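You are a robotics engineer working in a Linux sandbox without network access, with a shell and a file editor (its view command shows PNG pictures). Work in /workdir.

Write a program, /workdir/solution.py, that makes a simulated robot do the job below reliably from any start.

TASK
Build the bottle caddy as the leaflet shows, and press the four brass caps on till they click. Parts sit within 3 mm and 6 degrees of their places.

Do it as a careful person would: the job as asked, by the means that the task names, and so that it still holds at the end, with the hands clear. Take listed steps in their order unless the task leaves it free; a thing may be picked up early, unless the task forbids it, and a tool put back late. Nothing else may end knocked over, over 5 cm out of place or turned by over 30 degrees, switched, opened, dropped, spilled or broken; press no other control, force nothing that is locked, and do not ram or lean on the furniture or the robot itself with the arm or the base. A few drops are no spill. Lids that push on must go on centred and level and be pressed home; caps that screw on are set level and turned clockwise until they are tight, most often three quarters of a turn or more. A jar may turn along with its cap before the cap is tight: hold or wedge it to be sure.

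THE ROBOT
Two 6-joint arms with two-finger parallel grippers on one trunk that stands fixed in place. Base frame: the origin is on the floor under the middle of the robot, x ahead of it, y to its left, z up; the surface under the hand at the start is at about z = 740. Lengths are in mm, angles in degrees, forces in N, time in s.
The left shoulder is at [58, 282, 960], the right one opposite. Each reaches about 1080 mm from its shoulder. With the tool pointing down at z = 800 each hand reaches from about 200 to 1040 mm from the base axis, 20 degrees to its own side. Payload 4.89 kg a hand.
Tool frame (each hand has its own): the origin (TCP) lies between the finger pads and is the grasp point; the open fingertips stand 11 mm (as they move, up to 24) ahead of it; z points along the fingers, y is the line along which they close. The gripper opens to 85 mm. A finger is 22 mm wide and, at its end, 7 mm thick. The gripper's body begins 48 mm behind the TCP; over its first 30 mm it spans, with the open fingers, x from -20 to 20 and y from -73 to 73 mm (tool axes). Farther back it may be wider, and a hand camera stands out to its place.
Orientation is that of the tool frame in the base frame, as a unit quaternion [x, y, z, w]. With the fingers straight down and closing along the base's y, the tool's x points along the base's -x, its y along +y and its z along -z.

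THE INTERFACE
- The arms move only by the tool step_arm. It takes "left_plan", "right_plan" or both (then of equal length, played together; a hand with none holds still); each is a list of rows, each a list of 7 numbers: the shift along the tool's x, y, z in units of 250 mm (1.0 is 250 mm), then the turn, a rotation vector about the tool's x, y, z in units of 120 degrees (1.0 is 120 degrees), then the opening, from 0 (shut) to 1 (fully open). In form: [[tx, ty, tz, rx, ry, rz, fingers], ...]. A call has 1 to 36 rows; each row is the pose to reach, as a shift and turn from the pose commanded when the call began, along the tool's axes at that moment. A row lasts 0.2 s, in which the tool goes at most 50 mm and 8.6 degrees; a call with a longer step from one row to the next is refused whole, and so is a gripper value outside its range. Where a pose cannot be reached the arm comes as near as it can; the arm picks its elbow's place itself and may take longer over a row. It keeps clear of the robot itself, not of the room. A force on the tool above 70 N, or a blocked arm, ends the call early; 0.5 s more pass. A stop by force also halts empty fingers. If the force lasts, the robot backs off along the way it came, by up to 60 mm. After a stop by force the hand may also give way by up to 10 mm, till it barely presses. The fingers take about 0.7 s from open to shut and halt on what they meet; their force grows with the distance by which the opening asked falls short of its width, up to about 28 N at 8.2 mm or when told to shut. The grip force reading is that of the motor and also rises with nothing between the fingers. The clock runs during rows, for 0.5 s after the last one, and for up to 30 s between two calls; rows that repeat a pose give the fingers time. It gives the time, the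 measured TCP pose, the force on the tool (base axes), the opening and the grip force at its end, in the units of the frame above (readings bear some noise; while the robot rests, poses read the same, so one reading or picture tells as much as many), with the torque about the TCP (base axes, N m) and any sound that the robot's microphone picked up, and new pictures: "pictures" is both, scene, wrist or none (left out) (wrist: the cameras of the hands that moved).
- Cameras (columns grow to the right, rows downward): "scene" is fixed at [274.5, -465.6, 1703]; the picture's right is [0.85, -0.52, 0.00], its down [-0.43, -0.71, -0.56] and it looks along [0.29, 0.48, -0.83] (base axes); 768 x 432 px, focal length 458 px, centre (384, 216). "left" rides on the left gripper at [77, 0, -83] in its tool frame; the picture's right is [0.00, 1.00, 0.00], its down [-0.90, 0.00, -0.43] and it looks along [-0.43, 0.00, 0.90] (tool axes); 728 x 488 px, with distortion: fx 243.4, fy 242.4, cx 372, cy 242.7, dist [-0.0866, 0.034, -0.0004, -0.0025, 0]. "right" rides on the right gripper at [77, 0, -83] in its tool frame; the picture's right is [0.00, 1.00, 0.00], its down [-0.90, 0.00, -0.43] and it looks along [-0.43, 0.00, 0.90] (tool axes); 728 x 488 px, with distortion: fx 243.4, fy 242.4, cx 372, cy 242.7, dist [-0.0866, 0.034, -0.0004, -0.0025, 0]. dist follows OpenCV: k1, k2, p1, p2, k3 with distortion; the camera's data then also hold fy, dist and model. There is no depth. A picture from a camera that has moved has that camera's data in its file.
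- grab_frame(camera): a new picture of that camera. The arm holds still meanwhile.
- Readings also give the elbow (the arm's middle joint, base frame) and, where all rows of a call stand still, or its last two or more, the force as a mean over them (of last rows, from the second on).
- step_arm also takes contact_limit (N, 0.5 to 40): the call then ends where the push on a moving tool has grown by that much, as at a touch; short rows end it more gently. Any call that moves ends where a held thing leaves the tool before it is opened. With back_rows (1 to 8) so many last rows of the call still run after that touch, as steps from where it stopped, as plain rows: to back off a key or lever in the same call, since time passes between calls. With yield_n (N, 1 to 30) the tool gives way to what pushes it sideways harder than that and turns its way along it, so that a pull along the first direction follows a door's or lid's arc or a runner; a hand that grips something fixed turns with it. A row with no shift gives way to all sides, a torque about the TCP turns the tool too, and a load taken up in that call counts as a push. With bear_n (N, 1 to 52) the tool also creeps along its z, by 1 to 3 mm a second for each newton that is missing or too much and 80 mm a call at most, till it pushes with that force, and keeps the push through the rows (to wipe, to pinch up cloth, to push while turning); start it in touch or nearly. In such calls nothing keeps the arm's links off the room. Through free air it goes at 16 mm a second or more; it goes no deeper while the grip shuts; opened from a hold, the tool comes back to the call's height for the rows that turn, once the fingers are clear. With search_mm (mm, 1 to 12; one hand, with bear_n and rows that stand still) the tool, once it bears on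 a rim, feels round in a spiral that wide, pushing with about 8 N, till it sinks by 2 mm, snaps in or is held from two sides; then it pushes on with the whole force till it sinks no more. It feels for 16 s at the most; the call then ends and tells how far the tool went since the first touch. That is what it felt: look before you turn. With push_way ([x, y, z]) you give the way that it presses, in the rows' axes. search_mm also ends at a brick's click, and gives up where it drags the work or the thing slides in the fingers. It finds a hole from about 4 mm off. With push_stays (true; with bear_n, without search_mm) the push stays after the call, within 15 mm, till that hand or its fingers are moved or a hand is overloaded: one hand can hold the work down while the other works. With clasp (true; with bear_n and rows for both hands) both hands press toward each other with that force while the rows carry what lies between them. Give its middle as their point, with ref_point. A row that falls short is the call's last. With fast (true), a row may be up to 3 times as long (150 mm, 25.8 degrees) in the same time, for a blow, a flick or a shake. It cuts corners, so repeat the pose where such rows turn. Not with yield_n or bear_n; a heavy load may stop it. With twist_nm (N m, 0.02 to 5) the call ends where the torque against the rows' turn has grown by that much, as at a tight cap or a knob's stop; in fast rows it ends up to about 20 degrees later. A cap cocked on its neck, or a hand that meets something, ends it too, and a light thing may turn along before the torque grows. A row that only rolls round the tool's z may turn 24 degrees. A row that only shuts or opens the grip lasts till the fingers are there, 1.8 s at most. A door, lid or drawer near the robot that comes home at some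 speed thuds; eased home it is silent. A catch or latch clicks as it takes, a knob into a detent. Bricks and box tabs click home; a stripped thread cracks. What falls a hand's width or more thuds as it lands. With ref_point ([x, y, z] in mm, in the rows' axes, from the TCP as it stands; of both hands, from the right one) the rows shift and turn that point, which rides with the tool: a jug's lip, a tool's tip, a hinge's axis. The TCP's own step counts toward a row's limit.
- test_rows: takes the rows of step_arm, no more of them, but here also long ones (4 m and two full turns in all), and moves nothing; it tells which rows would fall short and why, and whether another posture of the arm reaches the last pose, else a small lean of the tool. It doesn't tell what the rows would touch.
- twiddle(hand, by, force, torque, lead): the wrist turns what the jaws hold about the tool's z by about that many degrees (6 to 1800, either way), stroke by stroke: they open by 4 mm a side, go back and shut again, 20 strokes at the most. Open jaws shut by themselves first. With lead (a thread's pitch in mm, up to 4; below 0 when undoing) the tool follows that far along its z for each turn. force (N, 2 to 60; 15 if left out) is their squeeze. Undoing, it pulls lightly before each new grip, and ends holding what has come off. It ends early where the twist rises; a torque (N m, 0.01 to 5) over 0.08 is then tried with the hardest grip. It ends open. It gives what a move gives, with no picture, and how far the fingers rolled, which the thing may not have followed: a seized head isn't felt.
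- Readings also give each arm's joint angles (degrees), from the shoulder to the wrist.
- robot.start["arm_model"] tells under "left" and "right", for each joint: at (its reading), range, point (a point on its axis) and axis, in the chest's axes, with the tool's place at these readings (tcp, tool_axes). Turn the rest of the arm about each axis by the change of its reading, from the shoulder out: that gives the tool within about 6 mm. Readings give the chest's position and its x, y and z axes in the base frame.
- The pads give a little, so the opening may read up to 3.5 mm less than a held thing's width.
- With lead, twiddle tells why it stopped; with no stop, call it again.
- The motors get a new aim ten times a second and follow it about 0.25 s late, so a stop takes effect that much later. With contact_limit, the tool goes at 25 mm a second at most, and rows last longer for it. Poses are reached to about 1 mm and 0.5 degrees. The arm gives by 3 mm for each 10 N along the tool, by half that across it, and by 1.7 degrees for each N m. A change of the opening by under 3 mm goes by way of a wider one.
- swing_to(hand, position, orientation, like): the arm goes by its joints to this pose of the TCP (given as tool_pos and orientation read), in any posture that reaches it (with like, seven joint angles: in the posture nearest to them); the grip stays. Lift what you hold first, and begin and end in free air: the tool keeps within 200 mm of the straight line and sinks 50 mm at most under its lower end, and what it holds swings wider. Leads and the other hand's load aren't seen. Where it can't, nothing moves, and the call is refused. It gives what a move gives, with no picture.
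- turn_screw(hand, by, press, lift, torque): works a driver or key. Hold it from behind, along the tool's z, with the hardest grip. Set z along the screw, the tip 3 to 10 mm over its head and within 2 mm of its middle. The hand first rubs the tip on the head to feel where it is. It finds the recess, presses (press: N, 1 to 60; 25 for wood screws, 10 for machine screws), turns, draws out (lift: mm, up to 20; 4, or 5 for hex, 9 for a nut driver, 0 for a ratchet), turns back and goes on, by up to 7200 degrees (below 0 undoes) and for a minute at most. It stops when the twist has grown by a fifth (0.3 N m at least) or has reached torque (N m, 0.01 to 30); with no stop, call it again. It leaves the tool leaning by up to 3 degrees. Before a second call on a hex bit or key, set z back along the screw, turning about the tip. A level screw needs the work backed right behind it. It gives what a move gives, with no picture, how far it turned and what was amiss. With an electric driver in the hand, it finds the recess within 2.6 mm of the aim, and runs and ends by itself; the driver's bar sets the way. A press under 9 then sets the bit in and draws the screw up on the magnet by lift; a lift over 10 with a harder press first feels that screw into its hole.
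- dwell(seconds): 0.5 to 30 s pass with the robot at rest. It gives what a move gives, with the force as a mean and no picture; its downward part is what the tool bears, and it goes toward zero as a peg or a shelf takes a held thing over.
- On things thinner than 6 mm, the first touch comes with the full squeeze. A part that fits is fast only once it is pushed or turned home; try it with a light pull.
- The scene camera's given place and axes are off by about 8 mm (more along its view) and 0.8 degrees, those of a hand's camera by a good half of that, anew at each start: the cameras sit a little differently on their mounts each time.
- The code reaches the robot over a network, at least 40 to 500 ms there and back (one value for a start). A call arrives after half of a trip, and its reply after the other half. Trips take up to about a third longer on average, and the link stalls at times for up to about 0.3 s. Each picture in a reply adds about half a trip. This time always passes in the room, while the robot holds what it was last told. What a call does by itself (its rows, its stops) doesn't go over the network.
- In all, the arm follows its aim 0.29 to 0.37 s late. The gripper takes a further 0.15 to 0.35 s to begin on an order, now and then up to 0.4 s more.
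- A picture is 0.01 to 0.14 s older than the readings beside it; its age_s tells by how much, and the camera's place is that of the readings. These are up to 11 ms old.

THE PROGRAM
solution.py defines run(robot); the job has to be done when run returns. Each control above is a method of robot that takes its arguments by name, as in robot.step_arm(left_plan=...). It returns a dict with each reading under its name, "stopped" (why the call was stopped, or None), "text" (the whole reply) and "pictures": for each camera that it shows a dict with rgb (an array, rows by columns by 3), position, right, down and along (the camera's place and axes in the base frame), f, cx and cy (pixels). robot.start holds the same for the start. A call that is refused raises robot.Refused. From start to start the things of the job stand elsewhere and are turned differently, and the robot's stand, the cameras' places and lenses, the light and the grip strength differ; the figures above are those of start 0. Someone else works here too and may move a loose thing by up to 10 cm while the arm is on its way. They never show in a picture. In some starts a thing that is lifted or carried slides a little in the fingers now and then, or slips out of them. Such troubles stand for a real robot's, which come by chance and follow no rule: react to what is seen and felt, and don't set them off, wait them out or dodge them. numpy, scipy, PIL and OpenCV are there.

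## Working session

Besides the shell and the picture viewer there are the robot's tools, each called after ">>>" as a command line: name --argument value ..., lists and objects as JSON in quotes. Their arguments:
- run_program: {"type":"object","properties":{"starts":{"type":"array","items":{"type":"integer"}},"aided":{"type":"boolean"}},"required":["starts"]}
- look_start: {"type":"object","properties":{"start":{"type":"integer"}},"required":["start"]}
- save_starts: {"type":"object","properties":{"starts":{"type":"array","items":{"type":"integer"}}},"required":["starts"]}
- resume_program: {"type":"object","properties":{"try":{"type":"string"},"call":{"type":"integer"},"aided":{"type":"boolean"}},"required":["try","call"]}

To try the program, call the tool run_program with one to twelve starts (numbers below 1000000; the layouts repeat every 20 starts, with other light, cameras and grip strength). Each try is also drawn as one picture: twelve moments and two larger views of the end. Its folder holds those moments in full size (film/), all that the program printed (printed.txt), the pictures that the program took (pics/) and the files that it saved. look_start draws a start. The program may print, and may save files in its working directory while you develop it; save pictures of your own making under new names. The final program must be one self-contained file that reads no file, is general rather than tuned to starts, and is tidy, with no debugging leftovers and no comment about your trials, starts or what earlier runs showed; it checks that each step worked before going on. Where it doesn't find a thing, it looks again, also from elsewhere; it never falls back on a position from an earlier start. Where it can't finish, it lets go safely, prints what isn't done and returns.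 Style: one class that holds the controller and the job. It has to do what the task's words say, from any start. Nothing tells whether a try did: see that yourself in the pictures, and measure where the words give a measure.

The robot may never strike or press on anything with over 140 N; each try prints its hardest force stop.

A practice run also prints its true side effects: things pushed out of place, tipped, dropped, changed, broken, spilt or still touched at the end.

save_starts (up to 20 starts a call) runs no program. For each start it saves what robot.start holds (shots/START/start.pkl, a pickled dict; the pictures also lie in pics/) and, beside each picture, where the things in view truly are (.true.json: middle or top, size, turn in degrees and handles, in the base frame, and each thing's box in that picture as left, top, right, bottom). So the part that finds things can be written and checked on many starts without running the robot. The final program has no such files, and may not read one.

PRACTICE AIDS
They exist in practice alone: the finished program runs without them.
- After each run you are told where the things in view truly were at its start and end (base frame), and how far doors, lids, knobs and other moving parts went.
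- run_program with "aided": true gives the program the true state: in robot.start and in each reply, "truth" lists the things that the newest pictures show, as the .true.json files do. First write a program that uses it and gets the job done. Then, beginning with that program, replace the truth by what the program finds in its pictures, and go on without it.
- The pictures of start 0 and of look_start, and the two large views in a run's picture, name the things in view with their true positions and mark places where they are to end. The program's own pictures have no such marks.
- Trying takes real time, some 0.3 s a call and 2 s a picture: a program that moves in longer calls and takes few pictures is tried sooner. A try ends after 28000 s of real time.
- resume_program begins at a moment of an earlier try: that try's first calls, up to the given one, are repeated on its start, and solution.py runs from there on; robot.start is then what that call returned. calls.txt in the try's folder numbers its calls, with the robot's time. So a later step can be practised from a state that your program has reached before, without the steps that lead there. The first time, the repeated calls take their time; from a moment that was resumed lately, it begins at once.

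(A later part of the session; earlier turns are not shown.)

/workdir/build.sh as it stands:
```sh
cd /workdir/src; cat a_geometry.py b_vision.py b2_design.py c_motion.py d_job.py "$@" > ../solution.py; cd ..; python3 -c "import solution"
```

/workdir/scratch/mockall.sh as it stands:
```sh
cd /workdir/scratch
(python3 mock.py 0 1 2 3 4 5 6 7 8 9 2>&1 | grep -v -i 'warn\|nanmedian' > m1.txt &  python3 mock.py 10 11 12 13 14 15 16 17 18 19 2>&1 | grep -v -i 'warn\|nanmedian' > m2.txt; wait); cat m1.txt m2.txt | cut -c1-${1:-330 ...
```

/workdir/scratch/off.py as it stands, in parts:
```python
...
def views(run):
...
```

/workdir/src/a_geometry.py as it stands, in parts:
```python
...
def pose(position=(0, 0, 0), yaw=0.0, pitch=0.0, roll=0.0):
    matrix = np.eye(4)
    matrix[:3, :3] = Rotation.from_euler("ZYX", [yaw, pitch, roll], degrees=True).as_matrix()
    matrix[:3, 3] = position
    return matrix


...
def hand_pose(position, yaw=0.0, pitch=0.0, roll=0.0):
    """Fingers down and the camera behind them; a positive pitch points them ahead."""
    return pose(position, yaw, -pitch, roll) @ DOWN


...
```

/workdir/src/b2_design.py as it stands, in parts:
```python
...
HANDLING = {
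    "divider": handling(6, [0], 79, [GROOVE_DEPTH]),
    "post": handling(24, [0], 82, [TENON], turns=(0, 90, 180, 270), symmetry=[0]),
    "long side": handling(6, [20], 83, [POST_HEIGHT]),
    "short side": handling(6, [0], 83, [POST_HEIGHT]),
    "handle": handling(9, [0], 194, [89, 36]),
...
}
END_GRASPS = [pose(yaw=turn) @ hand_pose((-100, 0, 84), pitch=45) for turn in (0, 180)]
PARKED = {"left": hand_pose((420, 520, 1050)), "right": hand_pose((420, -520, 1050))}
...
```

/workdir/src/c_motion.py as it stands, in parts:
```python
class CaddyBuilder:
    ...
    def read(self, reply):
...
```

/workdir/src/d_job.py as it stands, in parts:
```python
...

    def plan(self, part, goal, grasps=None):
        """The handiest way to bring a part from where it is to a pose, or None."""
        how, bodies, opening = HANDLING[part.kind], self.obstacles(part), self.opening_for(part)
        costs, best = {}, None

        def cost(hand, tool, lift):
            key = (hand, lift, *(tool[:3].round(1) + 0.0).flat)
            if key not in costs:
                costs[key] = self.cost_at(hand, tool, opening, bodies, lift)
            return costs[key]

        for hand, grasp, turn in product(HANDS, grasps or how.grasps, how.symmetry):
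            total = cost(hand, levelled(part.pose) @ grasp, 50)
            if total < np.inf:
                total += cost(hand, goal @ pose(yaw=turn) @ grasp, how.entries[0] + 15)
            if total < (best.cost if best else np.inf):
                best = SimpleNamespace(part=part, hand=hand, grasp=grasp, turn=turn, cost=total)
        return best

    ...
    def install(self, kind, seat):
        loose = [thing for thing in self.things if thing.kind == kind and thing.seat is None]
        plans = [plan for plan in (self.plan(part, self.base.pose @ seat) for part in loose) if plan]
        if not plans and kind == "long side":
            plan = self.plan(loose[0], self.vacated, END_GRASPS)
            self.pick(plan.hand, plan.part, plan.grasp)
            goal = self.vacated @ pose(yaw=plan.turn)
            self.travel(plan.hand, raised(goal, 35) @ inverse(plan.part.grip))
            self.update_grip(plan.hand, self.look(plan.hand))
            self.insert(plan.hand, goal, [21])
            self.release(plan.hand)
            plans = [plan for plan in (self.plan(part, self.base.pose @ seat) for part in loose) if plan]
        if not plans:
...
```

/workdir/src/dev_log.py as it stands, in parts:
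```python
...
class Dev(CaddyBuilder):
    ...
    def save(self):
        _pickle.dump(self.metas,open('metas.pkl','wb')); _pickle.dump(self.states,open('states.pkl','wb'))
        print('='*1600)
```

```bash
cd /workdir && python3 - <<'EOF'
s=open('src/b2_design.py').read()
s=s.replace('''END_GRASPS = [pose(yaw=turn) @ hand_pose((-100, 0, 84), pitch=45) for turn in (0, 180)]''','''END_GRASPS = [pose(yaw=turn) @ hand_pose((-100 * end, 0, 84), pitch=45 * end) for turn in (0, 180) for end in (-1, 1)]''')
open('src/b2_design.py','w').write(s)
s=open('src/d_job.py').read()
s=s.replace("def plan(self, part, goal, grasps=None):","def plan(self, part, goal, lift, grasps=None):").replace("@ grasp, how.entries[0] + 15)","@ grasp, lift)")
s=s.replace("self.plan(part, self.base.pose @ seat)","self.plan(part, self.base.pose @ seat, HANDLING[kind].entries[0] + 15)").replace("self.plan(loose[0], self.vacated, END_GRASPS)","self.plan(loose[0], self.vacated, 50, END_GRASPS)")
open('src/d_job.py','w').write(s)
EOF
sh build.sh dev_log.py dev_aided.py && sh scratch/mockall.sh
```

```text
0 8s cpu sim 591 143 dd:l dd:l pp:l pp:r pp:r pp:l ls:l ls:l ls:l ss:l ss:l hh:l lr:r lr:r sr:r sr:r cc:l cc:l cc:l cc:l []
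1 9s cpu sim 598 143 dd:l dd:l pp:r pp:r pp:r pp:l ls:l ls:l ls:l ss:l ss:l hh:l lr:r lr:r sr:r sr:r cc:l cc:r cc:l cc:l []
2 10s cpu sim 605 143 dd:l dd:l pp:r pp:r pp:r pp:l ls:l ls:l ls:l ss:l ss:l hh:l lr:r lr:r sr:l sr:r cc:l cc:r cc:r cc:l []
3 14s cpu sim 602 143 dd:l dd:l pp:r pp:r pp:l pp:r ls:l ls:l ls:l ss:l ss:l hh:l lr:r lr:r sr:r sr:l cc:l cc:l cc:r cc:r []
4 9s cpu sim 594 143 dd:l dd:l pp:r pp:r pp:l pp:l ls:l ls:l ls:l ss:l ss:l hh:l lr:l lr:r sr:l sr:l cc:l cc:r cc:r cc:r []
5 10s cpu sim 595 143 dd:l dd:l pp:r pp:r pp:l pp:l ls:l ls:l ls:l ss:l ss:l hh:l lr:r lr:r sr:l sr:r cc:l cc:r cc:r cc:r []
6 10s cpu sim 604 143 dd:l dd:l pp:r pp:r pp:l pp:l ls:l ls:l ls:l ss:l ss:l hh:l lr:r lr:r sr:l sr:r cc:l cc:l cc:r cc:r []
7 9s cpu sim 568 137 dd:l dd:l pp:r pp:r pp:r pp:l ls:l ls:l ls:l ss:l ss:l hh:l lr:r lr:r sr:r sr:r cc:l cc:r cc:l ['failed cap']
8 9s cpu sim 596 142 dd:l dd:l pp:l pp:r pp:r pp:r ls:l ls:l ls:l ss:l ss:l hh:l lr:r lr:r sr:r sr:r cc:l cc:r cc:l cc:r []
9 6s cpu sim 475 113 dd:l dd:l pp:r pp:l pp:r pp:l ls:l ls:l ls:l ss:l ss:l hh:l lr:r lr:r sr:r ['failed short rail']
10 10s cpu sim 600 142 dd:l dd:l pp:l pp:l pp:r pp:l ls:l ls:l ls:l ss:l ss:l hh:l lr:r lr:r sr:l sr:r cc:l cc:l cc:r cc:r []
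11 8s cpu sim 564 137 dd:l dd:l pp:r pp:r pp:r pp:l ls:l ls:l ls:l ss:l ss:l hh:l lr:r lr:r sr:r sr:r cc:l cc:r cc:r ['failed cap']
12 10s cpu sim 601 142 dd:l dd:l pp:l pp:l pp:r pp:l ls:l ls:l ls:l ss:l ss:l hh:l lr:l lr:r sr:r sr:l cc:l cc:l cc:r cc:r []
13 7s cpu sim 464 112 dd:l dd:l pp:l pp:r pp:l pp:l ls:l ls:l ls:l ss:l ss:l hh:l lr:r lr:r sr:r ['failed short rail']
14 9s cpu sim 596 143 dd:l dd:l pp:r pp:r pp:r pp:l ls:l ls:l ls:l ss:l ss:l hh:l lr:r lr:r sr:r sr:l cc:l cc:l cc:r cc:r []
15 10s cpu sim 595 143 dd:l dd:l pp:r pp:r pp:l pp:l ls:l ls:l ls:l ss:l ss:l hh:l lr:r lr:l sr:l sr:l cc:l cc:r cc:r cc:r []
16 10s cpu sim 568 137 dd:l dd:l pp:r pp:r pp:r pp:l ls:l ls:l ls:l ss:l ss:l hh:l lr:r lr:r sr:r sr:r cc:l cc:l cc:r ['failed cap']
17 10s cpu sim 607 143 dd:l dd:l pp:r pp:r pp:l pp:l ls:l ls:l ls:l ss:l ss:l hh:l lr:r lr:r sr:r sr:r cc:l cc:r cc:l cc:r []
18 10s cpu sim 599 143 dd:l dd:l pp:r pp:r pp:l pp:l ls:l ls:l ls:l ss:l ss:l hh:l lr:r lr:l sr:l sr:l cc:r cc:r cc:r cc:r []
19 8s cpu sim 600 143 dd:l dd:l pp:r pp:r pp:r pp:l ls:l ls:l ls:l ss:l ss:l hh:l lr:r lr:r sr:r sr:l cc:l cc:r cc:l cc:r []
```

>>> run_program --starts '[0,4,2,15]' --aided true

```text
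start 0: the program ran to its end; ended at 417 s after 247 calls; force stops 0; side effects: bc side1 is still touched; bc divider2 is still touched; picture: runs/006_start0/film.png
truly, at the start (base frame, mm): caddy base middle [615.0, 101.0, 750.0], turned 11.0 degrees; corner post middle [520.0, -100.0, 811.0], turned 90.0 degrees; corner post middle [580.0, -100.0, 811.0], turned 90.0 degrees; corner post middle [640.0, -100.0, 811.0], turned 90.0 degrees; corner post middle [700.0, -100.0, 811.0], turned 90.0 degrees; slotted divider middle [610.0, 295.0, 789.0], turned 0.0 degrees; short side middle [610.0, 369.0, 794.0], turned 0.0 degrees; long side middle [610.0, 443.0, 794.0], turned 0.0 degrees; slotted divider middle [610.0, 332.0, 789.0], turned 0.0 degrees; short side middle [610.0, 406.0, 794.0], turned 0.0 degrees; long side middle [610.0, 480.0, 794.0], turned 0.0 degrees; handle board middle [610.0, 517.0, 850.0], turned 0.0 degrees; long rail middle [625.0, -275.0, 748.0], turned 0.0 degrees; short rail middle [621.0, -164.0, 748.0], turned -1.0 degrees; long rail middle [651.0, -383.0, 748.0], turned -151.0 degrees; short rail middle [719.0, -229.0, 748.0], turned -3.0 degrees
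truly, at the end (base frame, mm): caddy base middle [615.0, 101.0, 750.0], turned 11.0 degrees; corner post middle [515.0, 1.0, 811.0], turned 11.0 degrees; corner post middle [716.0, 202.0, 812.0], turned -170.0 degrees; corner post middle [745.0, 43.0, 811.0], turned 100.0 degrees; corner post middle [486.0, 159.0, 812.0], turned -79.0 degrees; slotted divider middle [653.0, 107.0, 792.0], turned -79.0 degrees; short side middle [610.0, 369.0, 794.0], turned 0.0 degrees; long side middle [601.0, 180.0, 822.0], turned 11.0 degrees; slotted divider middle [585.0, 96.0, 794.0], turned -80.0 degrees; short side middle [610.0, 406.0, 794.0], turned 0.0 degrees; long side middle [610.0, 480.0, 794.0], turned 0.0 degrees; handle board middle [610.0, 517.0, 850.0], turned 0.0 degrees; long rail middle [625.0, -275.0, 748.0], turned 0.0 degrees; short rail middle [621.0, -164.0, 748.0], turned -1.0 degrees; long rail middle [651.0, -383.0, 748.0], turned -151.0 degrees; short rail middle [719.0, -229.0, 748.0], turned -3.0 degrees
0.1 -1.5] T [0.02 0.03 0.01] w 5.8 rel [-0.61 0.45 91.92 -0.12 0.32 -0.12]   
    l 411.1 7 [579.0 175.9 930.2] yaw 10.6 d [-0.4 -0.2 0.0] F [0.1 0.3 -0.8] T [-0.05 -0.01 -0.02] w 5.8 rel [-1.32 0.24 87.59 -0.04 -0.14 -0.00]   
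    l 415.1 3 [581.6 176.9 860.5] yaw 10.6 d [2.2 0.8 13.9] F [0.4 0.2 1.3] T [0.10 -0.01 0.02] w 5.8 rel [1.58 0.73 17.93 -0.06 -0.26 -0.00] stopped in row 2 (left hand): the force on the tool changed by as much as was asked; the commanded pose now lies on the row's line, as far along as the tool got {'stopped in row 2 (left hand)': "the force on the tool changed by as much as was asked; the commanded pose now lies on the row's line, as far along as the tool got"} {'contact_limit': 8}
    l 416.6 3 [580.9 176.5 860.5] yaw 10.6 d [-0.7 -0.4 1.5] F [-0.1 2.4 2.8] T [0.10 0.04 -0.01] w 5.8 rel [0.67 0.65 17.89 0.07 -0.15 -0.00]   
  INSERTED False
failed long side
================================================================================================================================================================================================================================================================================================================================================================================================================================================================================================================================================================================================================================================================================================================================================================================================================================================================================================================================================================================================================================================================================================================================================================================================================================================================================================================================================================================================================================================================================================================================================================================================================================================================

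start 4: the program ran to its end; ended at 114 s after 78 calls; force stops 0; side effects: bc divider1 is still touched; picture: runs/006_start4/film.png
truly, at the start (base frame, mm): caddy base middle [520.0, 139.0, 750.0], turned -161.0 degrees; corner post middle [370.0, -100.0, 811.0], turned 90.0 degrees; corner post middle [430.0, -100.0, 811.0], turned 90.0 degrees; corner post middle [490.0, -100.0, 811.0], turned 90.0 degrees; corner post middle [550.0, -100.0, 811.0], turned 90.0 degrees; slotted divider middle [460.0, 295.0, 789.0], turned 0.0 degrees; short side middle [460.0, 369.0, 794.0], turned 0.0 degrees; long side middle [460.0, 443.0, 794.0], turned 0.0 degrees; slotted divider middle [460.0, 332.0, 789.0], turned 0.0 degrees; short side middle [460.0, 406.0, 794.0], turned 0.0 degrees; long side middle [460.0, 480.0, 794.0], turned 0.0 degrees; handle board middle [460.0, 517.0, 850.0], turned 0.0 degrees; long rail middle [400.0, -280.0, 748.0], turned 3.0 degrees; short rail middle [453.0, -176.0, 748.0], turned 2.0 degrees; long rail middle [443.0, -442.0, 748.0], turned 177.0 degrees; short rail middle [451.0, -226.0, 748.0], turned 3.0 degrees
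truly, at the end (base frame, mm): caddy base middle [520.0, 139.0, 750.0], turned -161.0 degrees; corner post middle [370.0, -100.0, 811.0], turned 90.0 degrees; corner post middle [430.0, -100.0, 811.0], turned 90.0 degrees; corner post middle [490.0, -100.0, 811.0], turned 90.0 degrees; corner post middle [550.0, -100.0, 811.0], turned 90.0 degrees; slotted divider middle [556.0, 152.0, 796.0], turned -71.0 degrees; short side middle [460.0, 369.0, 794.0], turned 0.0 degrees; long side middle [460.0, 443.0, 794.0], turned 0.0 degrees; slotted divider middle [460.0, 332.0, 789.0], turned 0.0 degrees; short side middle [460.0, 406.0, 794.0], turned 0.0 degrees; long side middle [460.0, 480.0, 794.0], turned 0.0 degrees; handle board middle [460.0, 517.0, 850.0], turned 0.0 degrees; long rail middle [400.0, -280.0, 748.0], turned 3.0 degrees; short rail middle [453.0, -176.0, 748.0], turned 2.0 degrees; long rail middle [443.0, -442.0, 748.0], turned 177.0 degrees; short rail middle [451.0, -226.0, 748.0], turned 3.0 degrees
8
  measure base 0 d [0.02 -0.34 0.00 0.00 -0.00 0.00] err [0.06 0.07 0.00 0.00 0.00 0.04] n 920 sup 1.00 
  INSERT divider
    l 108.5 2 [555.1 149.7 842.4] yaw -70.8 d [-0.6 -1.5 0.6] F [0.4 -0.7 0.2] T [0.04 -0.03 0.01] w 6.5 rel [1.60 -1.21 9.55 -0.08 -0.27 -0.13]   
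    l 109.6 2 [555.8 151.3 841.1] yaw -70.8 d [-0.4 -1.0 -0.4] F [0.0 0.7 -0.9] T [0.01 -0.04 -0.03] w 6.5 rel [0.19 -0.11 8.26 -0.15 -0.17 -0.13]   
    l 111.7 7 [556.0 152.4 837.5] yaw -70.8 d [-0.2 0.1 0.5] F [-0.0 -0.1 -0.5] T [0.04 -0.01 0.02] w 6.5 rel [-0.78 0.44 4.66 -0.15 -0.17 -0.13]   
    l 113.0 3 [556.0 152.4 836.3] yaw -70.8 d [-0.2 0.1 0.8] F [-0.5 -0.1 -0.7] T [-0.04 0.04 0.00] w 6.5 rel [-0.78 0.44 3.46 -0.15 -0.17 -0.13]   
    l 114.3 3 [556.1 151.8 835.5] yaw -70.7 d [-0.1 -0.5 1.5] F [-0.5 -1.4 3.3] T [0.10 0.13 0.02] w 6.5 rel [-0.53 0.28 2.66 -0.19 0.08 -0.06]   
  INSERTED False
failed divider
================================================================================================================================================================================================================================================================================================================================================================================================================================================================================================================================================================================================================================================================================================================================================================================================================================================================================================================================================================================================================================================================================================================================================================================================================================================================================================================================================================================================================================================================================================================================================================================================================================================================

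start 2: the program ran to its end; ended at 734 s after 499 calls; force stops 0; side effects: bc tie1 is still touched; picture: runs/006_start2/film.png
truly, at the start (base frame, mm): caddy base middle [516.0, 94.0, 750.0], turned 84.0 degrees; corner post middle [470.0, -100.0, 811.0], turned 90.0 degrees; corner post middle [530.0, -100.0, 811.0], turned 90.0 degrees; corner post middle [590.0, -100.0, 811.0], turned 90.0 degrees; corner post middle [650.0, -100.0, 811.0], turned 90.0 degrees; slotted divider middle [560.0, 295.0, 789.0], turned 0.0 degrees; short side middle [560.0, 369.0, 794.0], turned 0.0 degrees; long side middle [560.0, 443.0, 794.0], turned 0.0 degrees; slotted divider middle [560.0, 332.0, 789.0], turned 0.0 degrees; short side middle [560.0, 406.0, 794.0], turned 0.0 degrees; long side middle [560.0, 480.0, 794.0], turned 0.0 degrees; handle board middle [560.0, 517.0, 850.0], turned 0.0 degrees; long rail middle [555.0, -288.0, 748.0], turned 1.0 degrees; short rail middle [492.0, -160.0, 748.0], turned 1.0 degrees; long rail middle [691.0, -345.0, 748.0], turned 179.0 degrees; short rail middle [602.0, -222.0, 748.0], turned -7.0 degrees
truly, at the end (base frame, mm): caddy base middle [516.0, 94.0, 750.0], turned 84.0 degrees; corner post middle [424.0, -15.0, 812.0], turned -7.0 degrees; corner post middle [584.0, -31.0, 812.0], turned 84.0 degrees; corner post middle [608.0, 202.0, 811.0], turned 175.0 degrees; corner post middle [448.0, 218.0, 811.0], turned -96.0 degrees; slotted divider middle [520.0, 132.0, 792.0], turned -6.0 degrees; short side middle [528.0, 210.0, 804.0], turned -6.0 degrees; long side middle [596.0, 86.0, 804.0], turned -96.0 degrees; slotted divider middle [513.0, 55.0, 792.0], turned -6.0 degrees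; short side middle [503.0, -23.0, 804.0], turned -6.0 degrees; long side middle [436.0, 101.0, 804.0], turned -96.0 degrees; handle board middle [516.0, 94.0, 860.0], turned -96.0 degrees; long rail middle [595.0, 86.0, 858.0], turned 84.0 degrees; short rail middle [504.0, -23.0, 866.0], turned -6.0 degrees; long rail middle [436.0, 101.0, 858.0], turned -96.0 degrees; short rail middle [528.0, 210.0, 863.0], turned -6.0 degrees
6 -0.4 -0.7] T [-0.01 0.01 0.01] w 23.8 rel [0.22 0.24 20.24 0.22 -0.07 -0.31]   
    r 731.5 7 [469.9 -18.8 891.6] yaw -6.5 d [0.4 0.9 -0.2] F [0.3 -0.4 -0.2] T [0.03 -0.01 0.02] w 23.8 rel [0.55 0.83 15.24 0.11 -0.08 -0.31]   
    r 732.9 2 [470.0 -18.7 884.0] yaw -6.4 d [0.5 1.0 3.5] F [-0.4 0.6 1.0] T [0.00 0.05 0.05] w 23.8 rel [0.69 1.06 7.71 0.23 -0.19 -0.20] stopped in row 2 (right hand): the force on the tool changed by as much as was asked; the commanded pose now lies on the row's line, as far along as the tool got {'stopped in row 2 (right hand)': "the force on the tool changed by as much as was asked; the commanded pose now lies on the row's line, as far along as the tool got"} {'contact_limit': 8}
    r 734.2 3 [470.2 -18.8 883.7] yaw -6.4 d [0.2 -0.1 1.2] F [0.1 -0.9 3.5] T [0.06 0.18 0.02] w 23.8 rel [0.90 1.04 7.41 0.34 -0.18 -0.20]   
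  INSERTED False
failed short rail
================================================================================================================================================================================================================================================================================================================================================================================================================================================================================================================================================================================================================================================================================================================================================================================================================================================================================================================================================================================================================================================================================================================================================================================================================================================================================================================================================================================================================================================================================================================================================================================================================================================================

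start 15: the program ran to its end; ended at 357 s after 245 calls; force stops 0; side effects: bc side1 is still touched; picture: runs/006_start15/film.png
truly, at the start (base frame, mm): caddy base middle [492.0, 61.0, 750.0], turned 47.0 degrees; corner post middle [420.0, -150.0, 811.0], turned 90.0 degrees; corner post middle [480.0, -150.0, 811.0], turned 90.0 degrees; corner post middle [540.0, -150.0, 811.0], turned 90.0 degrees; corner post middle [600.0, -150.0, 811.0], turned 90.0 degrees; slotted divider middle [510.0, 245.0, 789.0], turned 0.0 degrees; short side middle [510.0, 319.0, 794.0], turned 0.0 degrees; long side middle [510.0, 393.0, 794.0], turned 0.0 degrees; slotted divider middle [510.0, 282.0, 789.0], turned 0.0 degrees; short side middle [510.0, 356.0, 794.0], turned 0.0 degrees; long side middle [510.0, 430.0, 794.0], turned 0.0 degrees; handle board middle [510.0, 467.0, 850.0], turned 0.0 degrees; long rail middle [538.0, -317.0, 748.0], turned -3.0 degrees; short rail middle [521.0, -216.0, 748.0], turned -1.0 degrees; long rail middle [685.0, -432.0, 748.0], turned -161.0 degrees; short rail middle [525.0, -270.0, 748.0], turned 0.0 degrees
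truly, at the end (base frame, mm): caddy base middle [492.0, 61.0, 750.0], turned 47.0 degrees; corner post middle [471.0, -79.0, 811.0], turned 47.0 degrees; corner post middle [354.0, 29.0, 812.0], turned -43.0 degrees; corner post middle [630.0, 92.0, 811.0], turned 137.0 degrees; slotted divider middle [517.0, 89.0, 792.0], turned -42.0 degrees; short side middle [510.0, 319.0, 794.0], turned 0.0 degrees; long side middle [433.0, 114.0, 806.0], turned 47.0 degrees; slotted divider middle [467.0, 33.0, 792.0], turned -43.0 degrees; short side middle [510.0, 356.0, 794.0], turned 0.0 degrees; long side middle [510.0, 430.0, 794.0], turned 0.0 degrees; handle board middle [510.0, 467.0, 850.0], turned 0.0 degrees; long rail middle [538.0, -317.0, 748.0], turned -3.0 degrees; short rail middle [521.0, -216.0, 748.0], turned -1.0 degrees; long rail middle [685.0, -432.0, 748.0], turned -161.0 degrees; short rail middle [525.0, -270.0, 748.0], turned 0.0 degrees; post cap middle [672.0, -223.0, 749.0], turned -26.0 degrees
w 47.5 d [-0.1 0.6 -0.0] F [-0.1 -1.0 -0.9] T [-0.02 -0.01 -0.01] w 5.9 rel [-0.03 -0.04 91.84 -0.11 -0.17 0.17]   
    l 347.9 2 [419.8 99.7 931.8] yaw 47.0 d [0.7 0.2 -0.5] F [-0.1 0.1 -1.1] T [-0.04 0.01 -0.01] w 5.9 rel [0.29 -1.23 91.52 -0.20 -0.12 -0.35]   
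    l 349.0 2 [419.6 99.9 932.7] yaw 47.5 d [0.9 0.1 0.1] F [0.9 -0.7 -0.3] T [-0.03 0.01 0.01] w 5.9 rel [0.16 -0.71 92.38 -0.17 -0.02 0.16]   
    l 351.1 7 [418.6 99.4 928.6] yaw 47.5 d [-0.1 -0.4 0.5] F [0.1 0.0 -0.6] T [0.00 -0.01 0.03] w 5.9 rel [-0.89 -0.32 88.28 -0.17 -0.02 0.16]   
    l 355.3 3 [418.0 98.4 845.4] yaw 47.4 d [-0.7 -1.4 1.5] F [0.4 0.8 2.4] T [-0.14 0.19 -0.01] w 5.9 rel [-2.39 -0.62 4.99 -0.18 0.24 0.01]   {'contact_limit': 8}
    l 356.7 3 [418.7 98.5 844.6] yaw 47.4 d [0.0 -1.3 2.2] F [0.5 1.2 4.7] T [-0.25 0.30 -0.05] w 5.9 rel [-2.29 -0.88 4.08 -0.04 0.56 0.02]   
  INSERTED False
failed long side
================================================================================================================================================================================================================================================================================================================================================================================================================================================================================================================================================================================================================================================================================================================================================================================================================================================================================================================================================================================================================================================================================================================================================================================================================================================================================================================================================================================================================================================================================================================================================================================================================================================================
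```

```bash
cd /workdir && sed -i "s/print('='\*1600)/print('='*3200)/" src/dev_log.py && cat > scratch/log.sh <<'EOF'
# usage: log.sh run from-pattern count
sed -e "s/stopped in row \([0-9]*\) ([a-z]* hand): the force on the tool changed.*/CONTACT \1/" -e 's/^ *//' -e 's/ err \[[^]]*\]//' -e 's/ yaw [-0-9.]*//' /workdir/runs/$1/printed.txt | grep -v '^====' 
EOF
sh scratch/log.sh 006_start0 | grep -n 'mount\|^base\|== INST\|^cap'; sh scratch/log.sh 006_start0 | sed -n '/== INSTALL divider/,$p' | head -90 | cut -c1-170
```

```text
19:cap 476 -140 0.19269796
20:cap 496 -366 0.19222331
21:cap 456 -308 0.1887395
22:cap 570 -52 0.17599249
61:mount left [-0.32 2.81 -8.26 0.06 0.45 0.69]
62:mount right [1.85 1.88 -1.39 -0.60 -0.38 0.17]
63:base [615.01 101.01 759.60] 10.563189681016993
64:== INSTALL divider [38 0 -7] t 97.5
106:== INSTALL divider [-38 0 -7] t 140.5
147:== INSTALL post [117 80 0] t 181.8
190:== INSTALL post [117 -80 0] t 226.8
235:== INSTALL post [-117 80 0] t 276.9
276:== INSTALL post [-117 -80 0] t 323.0
325:== INSTALL long side [0 80 0] t 377.9
== INSTALL divider [38 0 -7] t 97.5
l 103.3 19 [610.4 295.0 939.9] d [0.4 0.0 0.9] F [0.3 -0.2 -0.1] T [0.02 -0.04 0.01] w 85.0    
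l 105.4 2 [610.5 294.9 939.9] d [0.5 -0.1 0.9] F [-0.1 0.1 0.1] T [0.01 0.01 -0.01] w 19.3    
view 25 left
measure divider 5 d [-0.41 0.36 -0.08 0.08 -0.02 -0.06] n 123 sup 0.98 
l 107.4 3 [610.0 295.8 883.0] d [0.4 0.4 -0.9] F [-0.8 -0.1 0.3] T [0.02 0.01 0.03] w 19.3    
view 26 left
measure divider 5 d [0.07 -0.11 -0.21 -0.04 -0.05 0.01] n 253 sup 0.98 
l 109.2 2 [610.0 295.9 872.7] d [0.3 0.6 -1.0] F [0.0 0.5 -0.8] T [0.02 -0.02 0.00] w 19.3    
l 110.5 2 [609.2 296.2 857.6] d [-0.5 0.9 -1.1] F [0.5 0.2 0.2] T [0.02 -0.03 0.00] w 19.3    
l 111.8 2 [610.1 295.7 858.5] d [0.1 1.1 -1.0] F [0.5 -0.2 0.1] T [-0.02 0.03 0.01] w 19.3    
l 114.1 2 [609.4 295.3 828.4] d [-0.6 0.7 -1.1] F [-0.7 -0.6 0.4] T [0.03 -0.02 0.00] w 19.3    {'contact_limit': 5}
l 115.9 2 [609.4 295.3 828.5] d [-0.6 0.7 -1.0] F [-0.2 -0.1 0.1] T [-0.01 0.01 0.03] w 5.9    
view 27 left
truth of load in tool axes [-0.3 -0.3 -0.8] tilt 0 own tilt 0.1
grip d [0.63 -0.03 1.35 0.00 -1.64 -0.03] n 45 sup 1.00
l 118.0 4 [610.4 294.2 863.5] d [0.4 -0.4 -1.0] F [-0.4 0.3 -0.5] T [-0.02 0.01 -0.04] w 5.9    
l 121.1 11 [581.8 96.0 907.8] d [-1.7 0.6 -0.6] F [0.5 -0.1 -0.6] T [0.03 0.03 0.00] w 5.9    
view 28 left
truth of load in tool axes [-0.8 0.2 -0.5] tilt 0 own tilt 0.2
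grip d [0.16 -0.07 2.05 0.00 -1.53 -0.04] n 48 sup 0.62
measure base 0 d [-0.08 0.03 0.00 0.00 -0.00 0.00] n 446 sup 1.00 
l 123.8 6 [652.1 108.8 856.2] d [-0.2 0.8 1.8] F [-0.9 0.8 -0.2] T [-0.03 -0.03 -0.01] w 5.9    
view 29 left
truth of load in tool axes [0.3 0.1 -2.1] tilt 1 own tilt 0.2
grip d [-0.16 -0.08 0.79 0.01 -1.18 -0.07] n 44 sup 0.98
measure base 0 d [0.02 -0.01 0.00 0.00 -0.00 -0.01] n 849 sup 1.00 
INSERT divider
l 125.6 2 [652.4 108.7 844.1] d [-0.0 0.5 0.9] F [-0.2 -0.5 -0.5] T [-0.04 -0.01 0.05] w 5.9 rel [-0.43 0.20 9.86 0.09 -0.07 0.10]   
l 126.9 2 [652.4 108.5 843.1] d [-0.0 0.7 0.5] F [0.2 0.2 -0.6] T [0.02 0.00 -0.02] w 5.9 rel [-0.11 0.25 8.86 0.15 -0.16 -0.39]   
l 128.2 2 [652.4 108.5 843.0] d [-0.1 1.0 0.3] F [0.1 0.0 0.5] T [0.02 -0.04 0.03] w 5.9 rel [-0.24 0.16 8.76 0.09 -0.07 0.10]   
l 130.6 7 [652.6 107.5 838.1] d [0.1 -0.0 -0.1] F [0.1 -0.1 -0.6] T [0.04 0.01 0.03] w 5.9 rel [0.78 0.18 3.86 0.09 -0.07 0.10]   
l 132.1 3 [652.6 107.5 835.9] d [0.1 -0.0 -0.8] F [0.0 -0.1 -0.5] T [0.00 0.00 0.00] w 5.9 rel [0.78 0.18 1.66 0.09 -0.07 0.10]   
l 133.6 3 [652.7 107.2 835.1] d [0.2 -0.3 -0.1] F [-0.0 -0.5 0.2] T [0.06 0.01 0.02] w 5.9 rel [1.10 0.22 0.86 0.09 -0.07 0.10]   
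l 135.1 3 [652.8 107.1 834.9] d [0.3 -0.4 1.2] F [0.1 -0.0 2.6] T [0.06 0.01 0.03] w 5.9 rel [1.21 0.30 0.66 0.09 -0.07 0.10]   
l 136.6 3 [652.8 107.0 834.8] d [0.3 -0.5 2.6] F [-0.6 0.2 4.8] T [0.01 0.03 0.01] w 5.9 rel [1.31 0.28 0.56 0.09 -0.07 0.10]   
INSERTED True
l 138.8 2 [652.8 107.0 834.8] d [0.3 -0.5 2.6] F [0.1 -0.2 0.2] T [-0.03 0.01 0.00] w 20.2    
l 140.5 4 [651.8 106.1 881.3] d [-0.7 -1.4 -0.9] F [-0.2 0.1 -0.6] T [0.03 0.03 -0.01] w 20.2    
view 30 left
measure base 0 d [-0.02 -0.15 -0.00 0.00 -0.00 -0.04] n 419 sup 1.00 
measure divider 5 d [0.03 -0.04 -0.12 -0.03 0.06 -0.13] n 133 sup 0.98 vs seat [1.25 0.12 0.43 0.06 -0.01 -0.03]
== INSTALL divider [-38 0 -7] t 140.5
l 144.4 12 [610.5 331.4 938.5] d [0.5 -0.6 -0.5] F [-0.5 -0.5 -0.4] T [-0.02 0.00 0.00] w 20.2    
view 31 left
measure divider 8 d [-0.54 0.32 -0.11 0.09 -0.02 -0.00] n 126 sup 0.98 
l 146.3 3 [609.3 331.6 882.6] d [-0.2 -0.7 -1.3] F [-0.2 -1.1 -0.7] T [0.00 0.01 0.02] w 20.2    
view 32 left
measure divider 8 d [-0.21 -0.07 -0.19 0.07 -0.05 -0.03] n 253 sup 0.97 
l 148.1 2 [608.7 332.1 872.6] d [-0.5 -0.1 -1.1] F [0.4 -0.8 -0.1] T [0.04 0.00 -0.01] w 20.2    
l 149.4 2 [608.9 332.1 857.8] d [-0.3 -0.1 -0.9] F [-0.1 1.1 -0.8] T [-0.03 0.02 -0.01] w 20.2    
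l 151.7 2 [608.4 331.2 826.9] d [-0.8 -1.0 -1.8] F [0.4 -0.5 0.2] T [-0.02 -0.01 0.02] w 20.2    {'contact_limit': 5}
l 153.7 2 [608.5 331.5 827.0] d [-0.7 -0.7 -1.7] F [0.1 0.8 0.1] T [0.08 0.01 0.00] w 6.2    
view 33 left
truth of load in tool axes [-0.7 -0.4 -0.8] tilt 0 own tilt 0.2
grip d [-0.69 -0.07 1.95 0.00 -1.95 -0.06] n 46 sup 1.00
l 155.8 4 [607.8 332.0 862.8] d [-1.4 -0.2 -0.9] F [0.0 0.0 -0.7] T [-0.01 -0.03 0.03] w 6.2    
l 160.0 16 [645.8 107.4 907.1] d [-0.5 -0.0 0.2] F [1.2 -1.0 -0.6] T [0.01 0.01 0.00] w 6.2    
view 34 left
truth of load in tool axes [-0.6 -0.2 -0.7] tilt 0 own tilt 0.3
grip d [-0.80 -0.13 2.10 0.00 -1.94 -0.10] n 46 sup 1.00
measure base 0 d [-0.12 -0.04 0.00 0.00 -0.00 0.03] n 447 sup 1.00 
l 163.5 10 [577.7 93.2 851.7] d [0.3 -2.1 -1.3] F [0.6 0.0 -0.6] T [0.02 -0.03 0.01] w 6.2    
view 35 left
truth of load in tool axes [1.2 0.5 -2.2] tilt 2 own tilt 0.1
grip d [-0.03 -0.01 0.57 0.00 -0.03 -0.01] n 46 sup 1.00
measure base 0 d [0.13 0.01 0.00 0.00 -0.00 -0.01] n 788 sup 0.97 
INSERT divider
l 165.4 2 [577.6 94.6 840.3] d [0.1 -0.8 -1.3] F [-0.3 -0.1 -1.7] T [0.00 0.00 -0.04] w 6.2 rel [0.72 -0.20 7.70 -0.13 0.04 0.12]   
l 166.7 2 [577.5 94.5 841.2] d [0.1 -1.4 -1.3] F [0.6 0.5 -0.4] T [0.03 -0.03 0.01] w 6.2 rel [0.80 -0.32 8.60 -0.13 0.04 0.12]   
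l 168.0 2 [578.1 95.5 842.0] d [0.7 -1.0 -0.8] F [0.0 0.3 -0.6] T [-0.02 0.02 0.03] w 6.2 rel [-0.08 0.42 9.40 -0.14 0.04 -0.46]   
l 169.4 2 [577.3 95.8 841.8] d [0.3 -0.6 -0.7] F [-0.6 0.2 -0.5] T [0.02 0.01 0.02] w 6.2 rel [-0.52 -0.28 9.20 -0.13 0.04 0.12]   
l 171.7 7 [577.2 96.9 837.6] d [0.2 0.5 -0.4] F [-0.2 0.0 -0.6] T [0.04 0.03 0.03] w 6.2 rel [-1.62 -0.18 5.00 -0.13 0.04 0.12]   
l 173.2 3 [577.2 97.0 836.4] d [0.2 0.6 -0.1] F [-0.2 0.1 -0.4] T [0.01 -0.02 0.00] w 6.2 rel [-1.72 -0.16 3.80 -0.13 0.04 0.12]   
l 174.7 3 [576.7 96.4 834.5] d [-0.3 -0.0 -0.5] F [0.7 0.1 -0.4] T [-0.01 -0.02 -0.01] w 6.2 rel [-1.09 -0.66 1.90 -0.06 -0.05 0.11]   
l 176.2 3 [576.8 96.2 834.2] d [-0.2 -0.2 0.7] F [0.0 -0.8 1.3] T [0.10 -0.02 0.01] w 6.2 rel [-1.23 -0.68 1.59 -0.11 0.20 0.12]   
l 177.7 3 [577.1 95.9 833.5] d [0.1 -0.5 1.5] F [0.2 -1.3 4.2] T [0.20 0.05 0.02] w 6.2 rel [-1.10 -0.42 0.89 -0.10 0.36 0.12]   
INSERTED True
l 180.1 2 [577.1 95.8 833.5] d [0.1 -0.6 1.5] F [-0.1 -0.1 -0.1] T [0.04 -0.02 0.00] w 20.0    
l 181.8 4 [576.7 96.1 881.1] d [-0.3 -0.3 -0.9] F [-0.8 1.0 -0.4] T [0.00 0.01 0.03] w 20.0    
view 36 left
measure base 0 d [0.23 -0.01 0.00 0.00 -0.00 -0.03] n 355 sup 0.89 
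measure divider 8 d [0.11 -0.22 -0.36 -0.03 0.07 -0.15] n 128 sup 1.00 vs seat [-0.50 -0.50 0.53 -0.13 0.44 -0.03]
== INSTALL post [117 80 0] t 181.8
l 186.0 12 [579.3 -100.2 951.9] d [-0.7 -0.2 -0.1] F [0.4 1.0 -0.2] T [0.00 -0.03 -0.01] w 20.0    
l 187.7 2 [579.4 -100.0 951.9] d [-0.6 0.0 -0.1] F [0.0 -0.1 -0.1] T [-0.02 0.00 -0.01] w 40.0    
view 37 left
measure post 2 d [0.04 0.46 -0.03 -0.17 -0.08 -0.69] n 113 sup 0.80 
l 190.1 5 [579.0 -99.7 896.2] d [-0.6 0.2 -0.8] F [-0.6 0.4 0.5] T [0.02 -0.02 -0.01] w 40.0    
view 38 left
```

View /workdir/runs/006_start0/film.png

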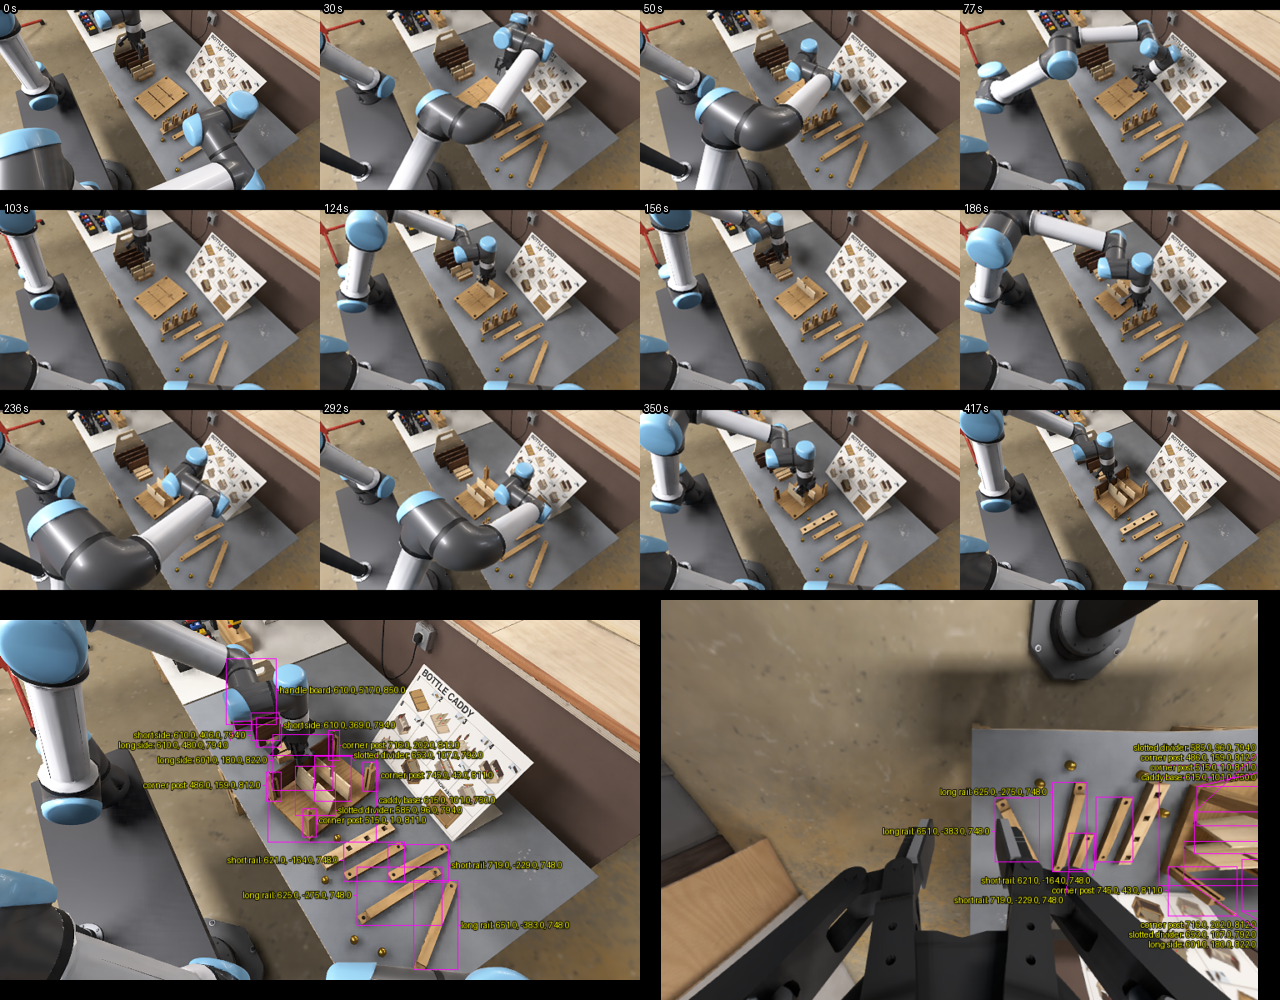

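```bash
cd /workdir/scratch && cat > t7.py <<'EOF'
from off import *
V=views('006_start0')
for v in V[30:]:
    print(v.index,v.tag,v.time,[(t['centre'],t.get('tilt')) for t in v.truth if 'divider' in t['name'] and t['centre'][0]<600])
EOF
python3 t7.py | awk '{k=$0; sub(/^[^[]*/,"",k); if(k!=p) print; p=k}'; sh log.sh 006_start0 | sed -n '/== INSTALL long/,$p' | cut -c1-170;  for s in 0 2 15; do sh log.sh 006_start$s | awk '/^INSERT /{k=$2" "$3; n=0} /^view/{n++} /^INSERTED/{printf "%s:%d%s ", k,n,($2=="True"?"":"X")}'; echo; done
```

```text
30 divider 140.5 []
35 divider 163.5 [([578.0, 93.0, 813.0], 2)]
36 divider 181.8 [([577.0, 96.0, 795.0], 3)]
52 post 301.7 [([585.0, 98.0, 795.0], 13)]
53 post 304.7 [([585.0, 98.0, 795.0], 12)]
== INSTALL long side [0 80 0] t 377.9
l 383.1 18 [589.9 443.0 944.6] d [-0.1 0.0 1.6] F [0.1 0.3 -0.1] T [-0.01 0.01 -0.02] w 40.1    
l 384.7 2 [589.9 443.0 944.6] d [-0.1 0.0 1.6] F [0.1 0.2 0.1] T [0.01 -0.03 0.00] w 20.1    
view 62 left
measure long side 7 d [-0.57 0.34 -0.01 -0.24 -0.01 -0.15] n 163 sup 0.92 
l 387.1 5 [590.0 442.6 888.7] d [0.6 -0.8 0.7] F [-0.5 -0.5 0.0] T [0.04 0.01 -0.02] w 20.1    
view 63 left
measure long side 7 d [0.15 -0.15 -0.03 -0.94 -0.02 -0.02] n 401 sup 0.87 
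l 389.0 2 [589.6 442.1 878.7] d [0.0 -1.0 0.7] F [-0.9 -0.3 -0.7] T [-0.01 0.01 0.03] w 20.1    
l 390.3 2 [590.2 443.0 862.9] d [0.6 -0.1 -0.1] F [-0.1 -0.7 -0.1] T [0.01 -0.03 -0.02] w 20.1    
l 392.6 2 [589.4 443.2 833.1] d [-0.2 0.1 0.1] F [-0.3 0.2 -0.8] T [0.02 0.00 0.01] w 20.1    {'contact_limit': 5}
l 394.3 2 [589.4 443.3 833.2] d [-0.2 0.2 0.2] F [0.0 0.3 0.0] T [0.02 -0.03 0.02] w 5.8    
view 64 left
truth of load in tool axes [-0.4 0.7 0.5] tilt 0 own tilt 1.2
grip d [-0.21 -0.11 -0.18 -0.01 0.21 -0.08] n 58 sup 0.67
l 396.5 4 [589.4 442.0 868.1] d [-0.2 -1.1 0.1] F [0.0 -0.9 -1.2] T [0.00 0.00 -0.01] w 5.8    
l 400.1 13 [567.9 245.0 1001.5] d [-0.5 0.3 -1.3] F [0.0 -0.8 -0.9] T [0.01 0.06 0.03] w 5.8    
view 65 left
truth of load in tool axes [-0.2 0.4 -0.2] tilt 0 own tilt 0.2
grip d [-0.20 -0.09 -0.07 -0.01 0.15 -0.04] n 57 sup 0.81
measure base 0 d [-0.24 0.69 0.00 -0.00 0.00 -0.02] n 185 sup 0.96 
measure post 2 d [0.09 0.34 0.00 0.25 -0.10 0.09] n 72 sup 0.94 vs seat [-0.05 0.43 -0.16 0.02 -0.19 0.02]
measure post 4 d [0.67 -0.13 0.00 0.03 -0.11 -0.28] n 81 sup 0.79 vs seat [0.58 0.37 -0.47 0.06 0.17 -0.29]
l 402.8 6 [582.2 175.7 946.5] d [1.6 -0.3 -0.3] F [0.1 -0.3 -0.8] T [0.02 0.01 0.01] w 5.8    
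view 66 left
truth of load in tool axes [0.4 -0.2 0.8] tilt 0 own tilt 0.1
grip d [-0.06 0.01 -0.12 0.00 0.28 0.01] n 57 sup 0.81
measure base 0 d [0.04 -0.25 0.00 0.00 0.00 0.05] n 404 sup 0.95 
measure post 2 d [-0.06 -0.14 0.00 0.04 -0.03 -0.02] n 72 sup 0.94 vs seat [-0.11 0.29 -0.16 0.06 -0.22 0.01]
measure post 4 d [-0.21 -0.01 -0.00 -0.01 -0.13 -0.23] n 107 sup 0.80 vs seat [0.36 0.36 -0.47 0.05 0.04 -0.52]
INSERT long side
l 404.9 2 [582.3 175.5 934.2] d [1.7 -0.4 -0.5] F [-0.5 0.4 -1.7] T [-0.01 0.00 0.01] w 5.8 rel [1.33 -0.92 91.46 -0.13 0.21 -0.12]   
l 406.2 2 [580.7 175.3 935.1] d [1.4 -0.8 0.1] F [0.5 -0.3 -1.0] T [-0.01 0.01 -0.02] w 5.8 rel [-0.44 -0.80 92.32 -0.12 0.32 -0.12]   
l 407.5 2 [580.3 176.5 934.7] d [1.1 -0.1 0.0] F [-0.3 0.2 -1.2] T [-0.02 0.02 0.01] w 5.8 rel [-0.61 0.45 91.92 -0.12 0.32 -0.12]   
l 408.8 2 [580.3 176.5 934.7] d [0.9 0.4 0.0] F [-0.9 0.1 -1.5] T [0.02 0.03 0.01] w 5.8 rel [-0.61 0.45 91.92 -0.12 0.32 -0.12]   
l 411.1 7 [579.0 175.9 930.2] d [-0.4 -0.2 0.0] F [0.1 0.3 -0.8] T [-0.05 -0.01 -0.02] w 5.8 rel [-1.32 0.24 87.59 -0.04 -0.14 -0.00]   
l 415.1 3 [581.6 176.9 860.5] d [2.2 0.8 13.9] F [0.4 0.2 1.3] T [0.10 -0.01 0.02] w 5.8 rel [1.58 0.73 17.93 -0.06 -0.26 -0.00] CONTACT 2
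l 416.6 3 [580.9 176.5 860.5] d [-0.7 -0.4 1.5] F [-0.1 2.4 2.8] T [0.10 0.04 -0.01] w 5.8 rel [0.67 0.65 17.89 0.07 -0.15 -0.00]   
INSERTED False
failed long side
divider :0 divider :0 post :0 post :0 post :0 post :1 long side:0X 
divider :0 divider :0 post :0 post :0 post :0 post :0 long side:0 long side:0 long side:0 short side:0 short side:0 handle :1 long rail:0 long rail:0 short rail:0 short rail:0X 
divider :0 divider :0 post :0 post :0 post :0 post :0 long side:0X 
```

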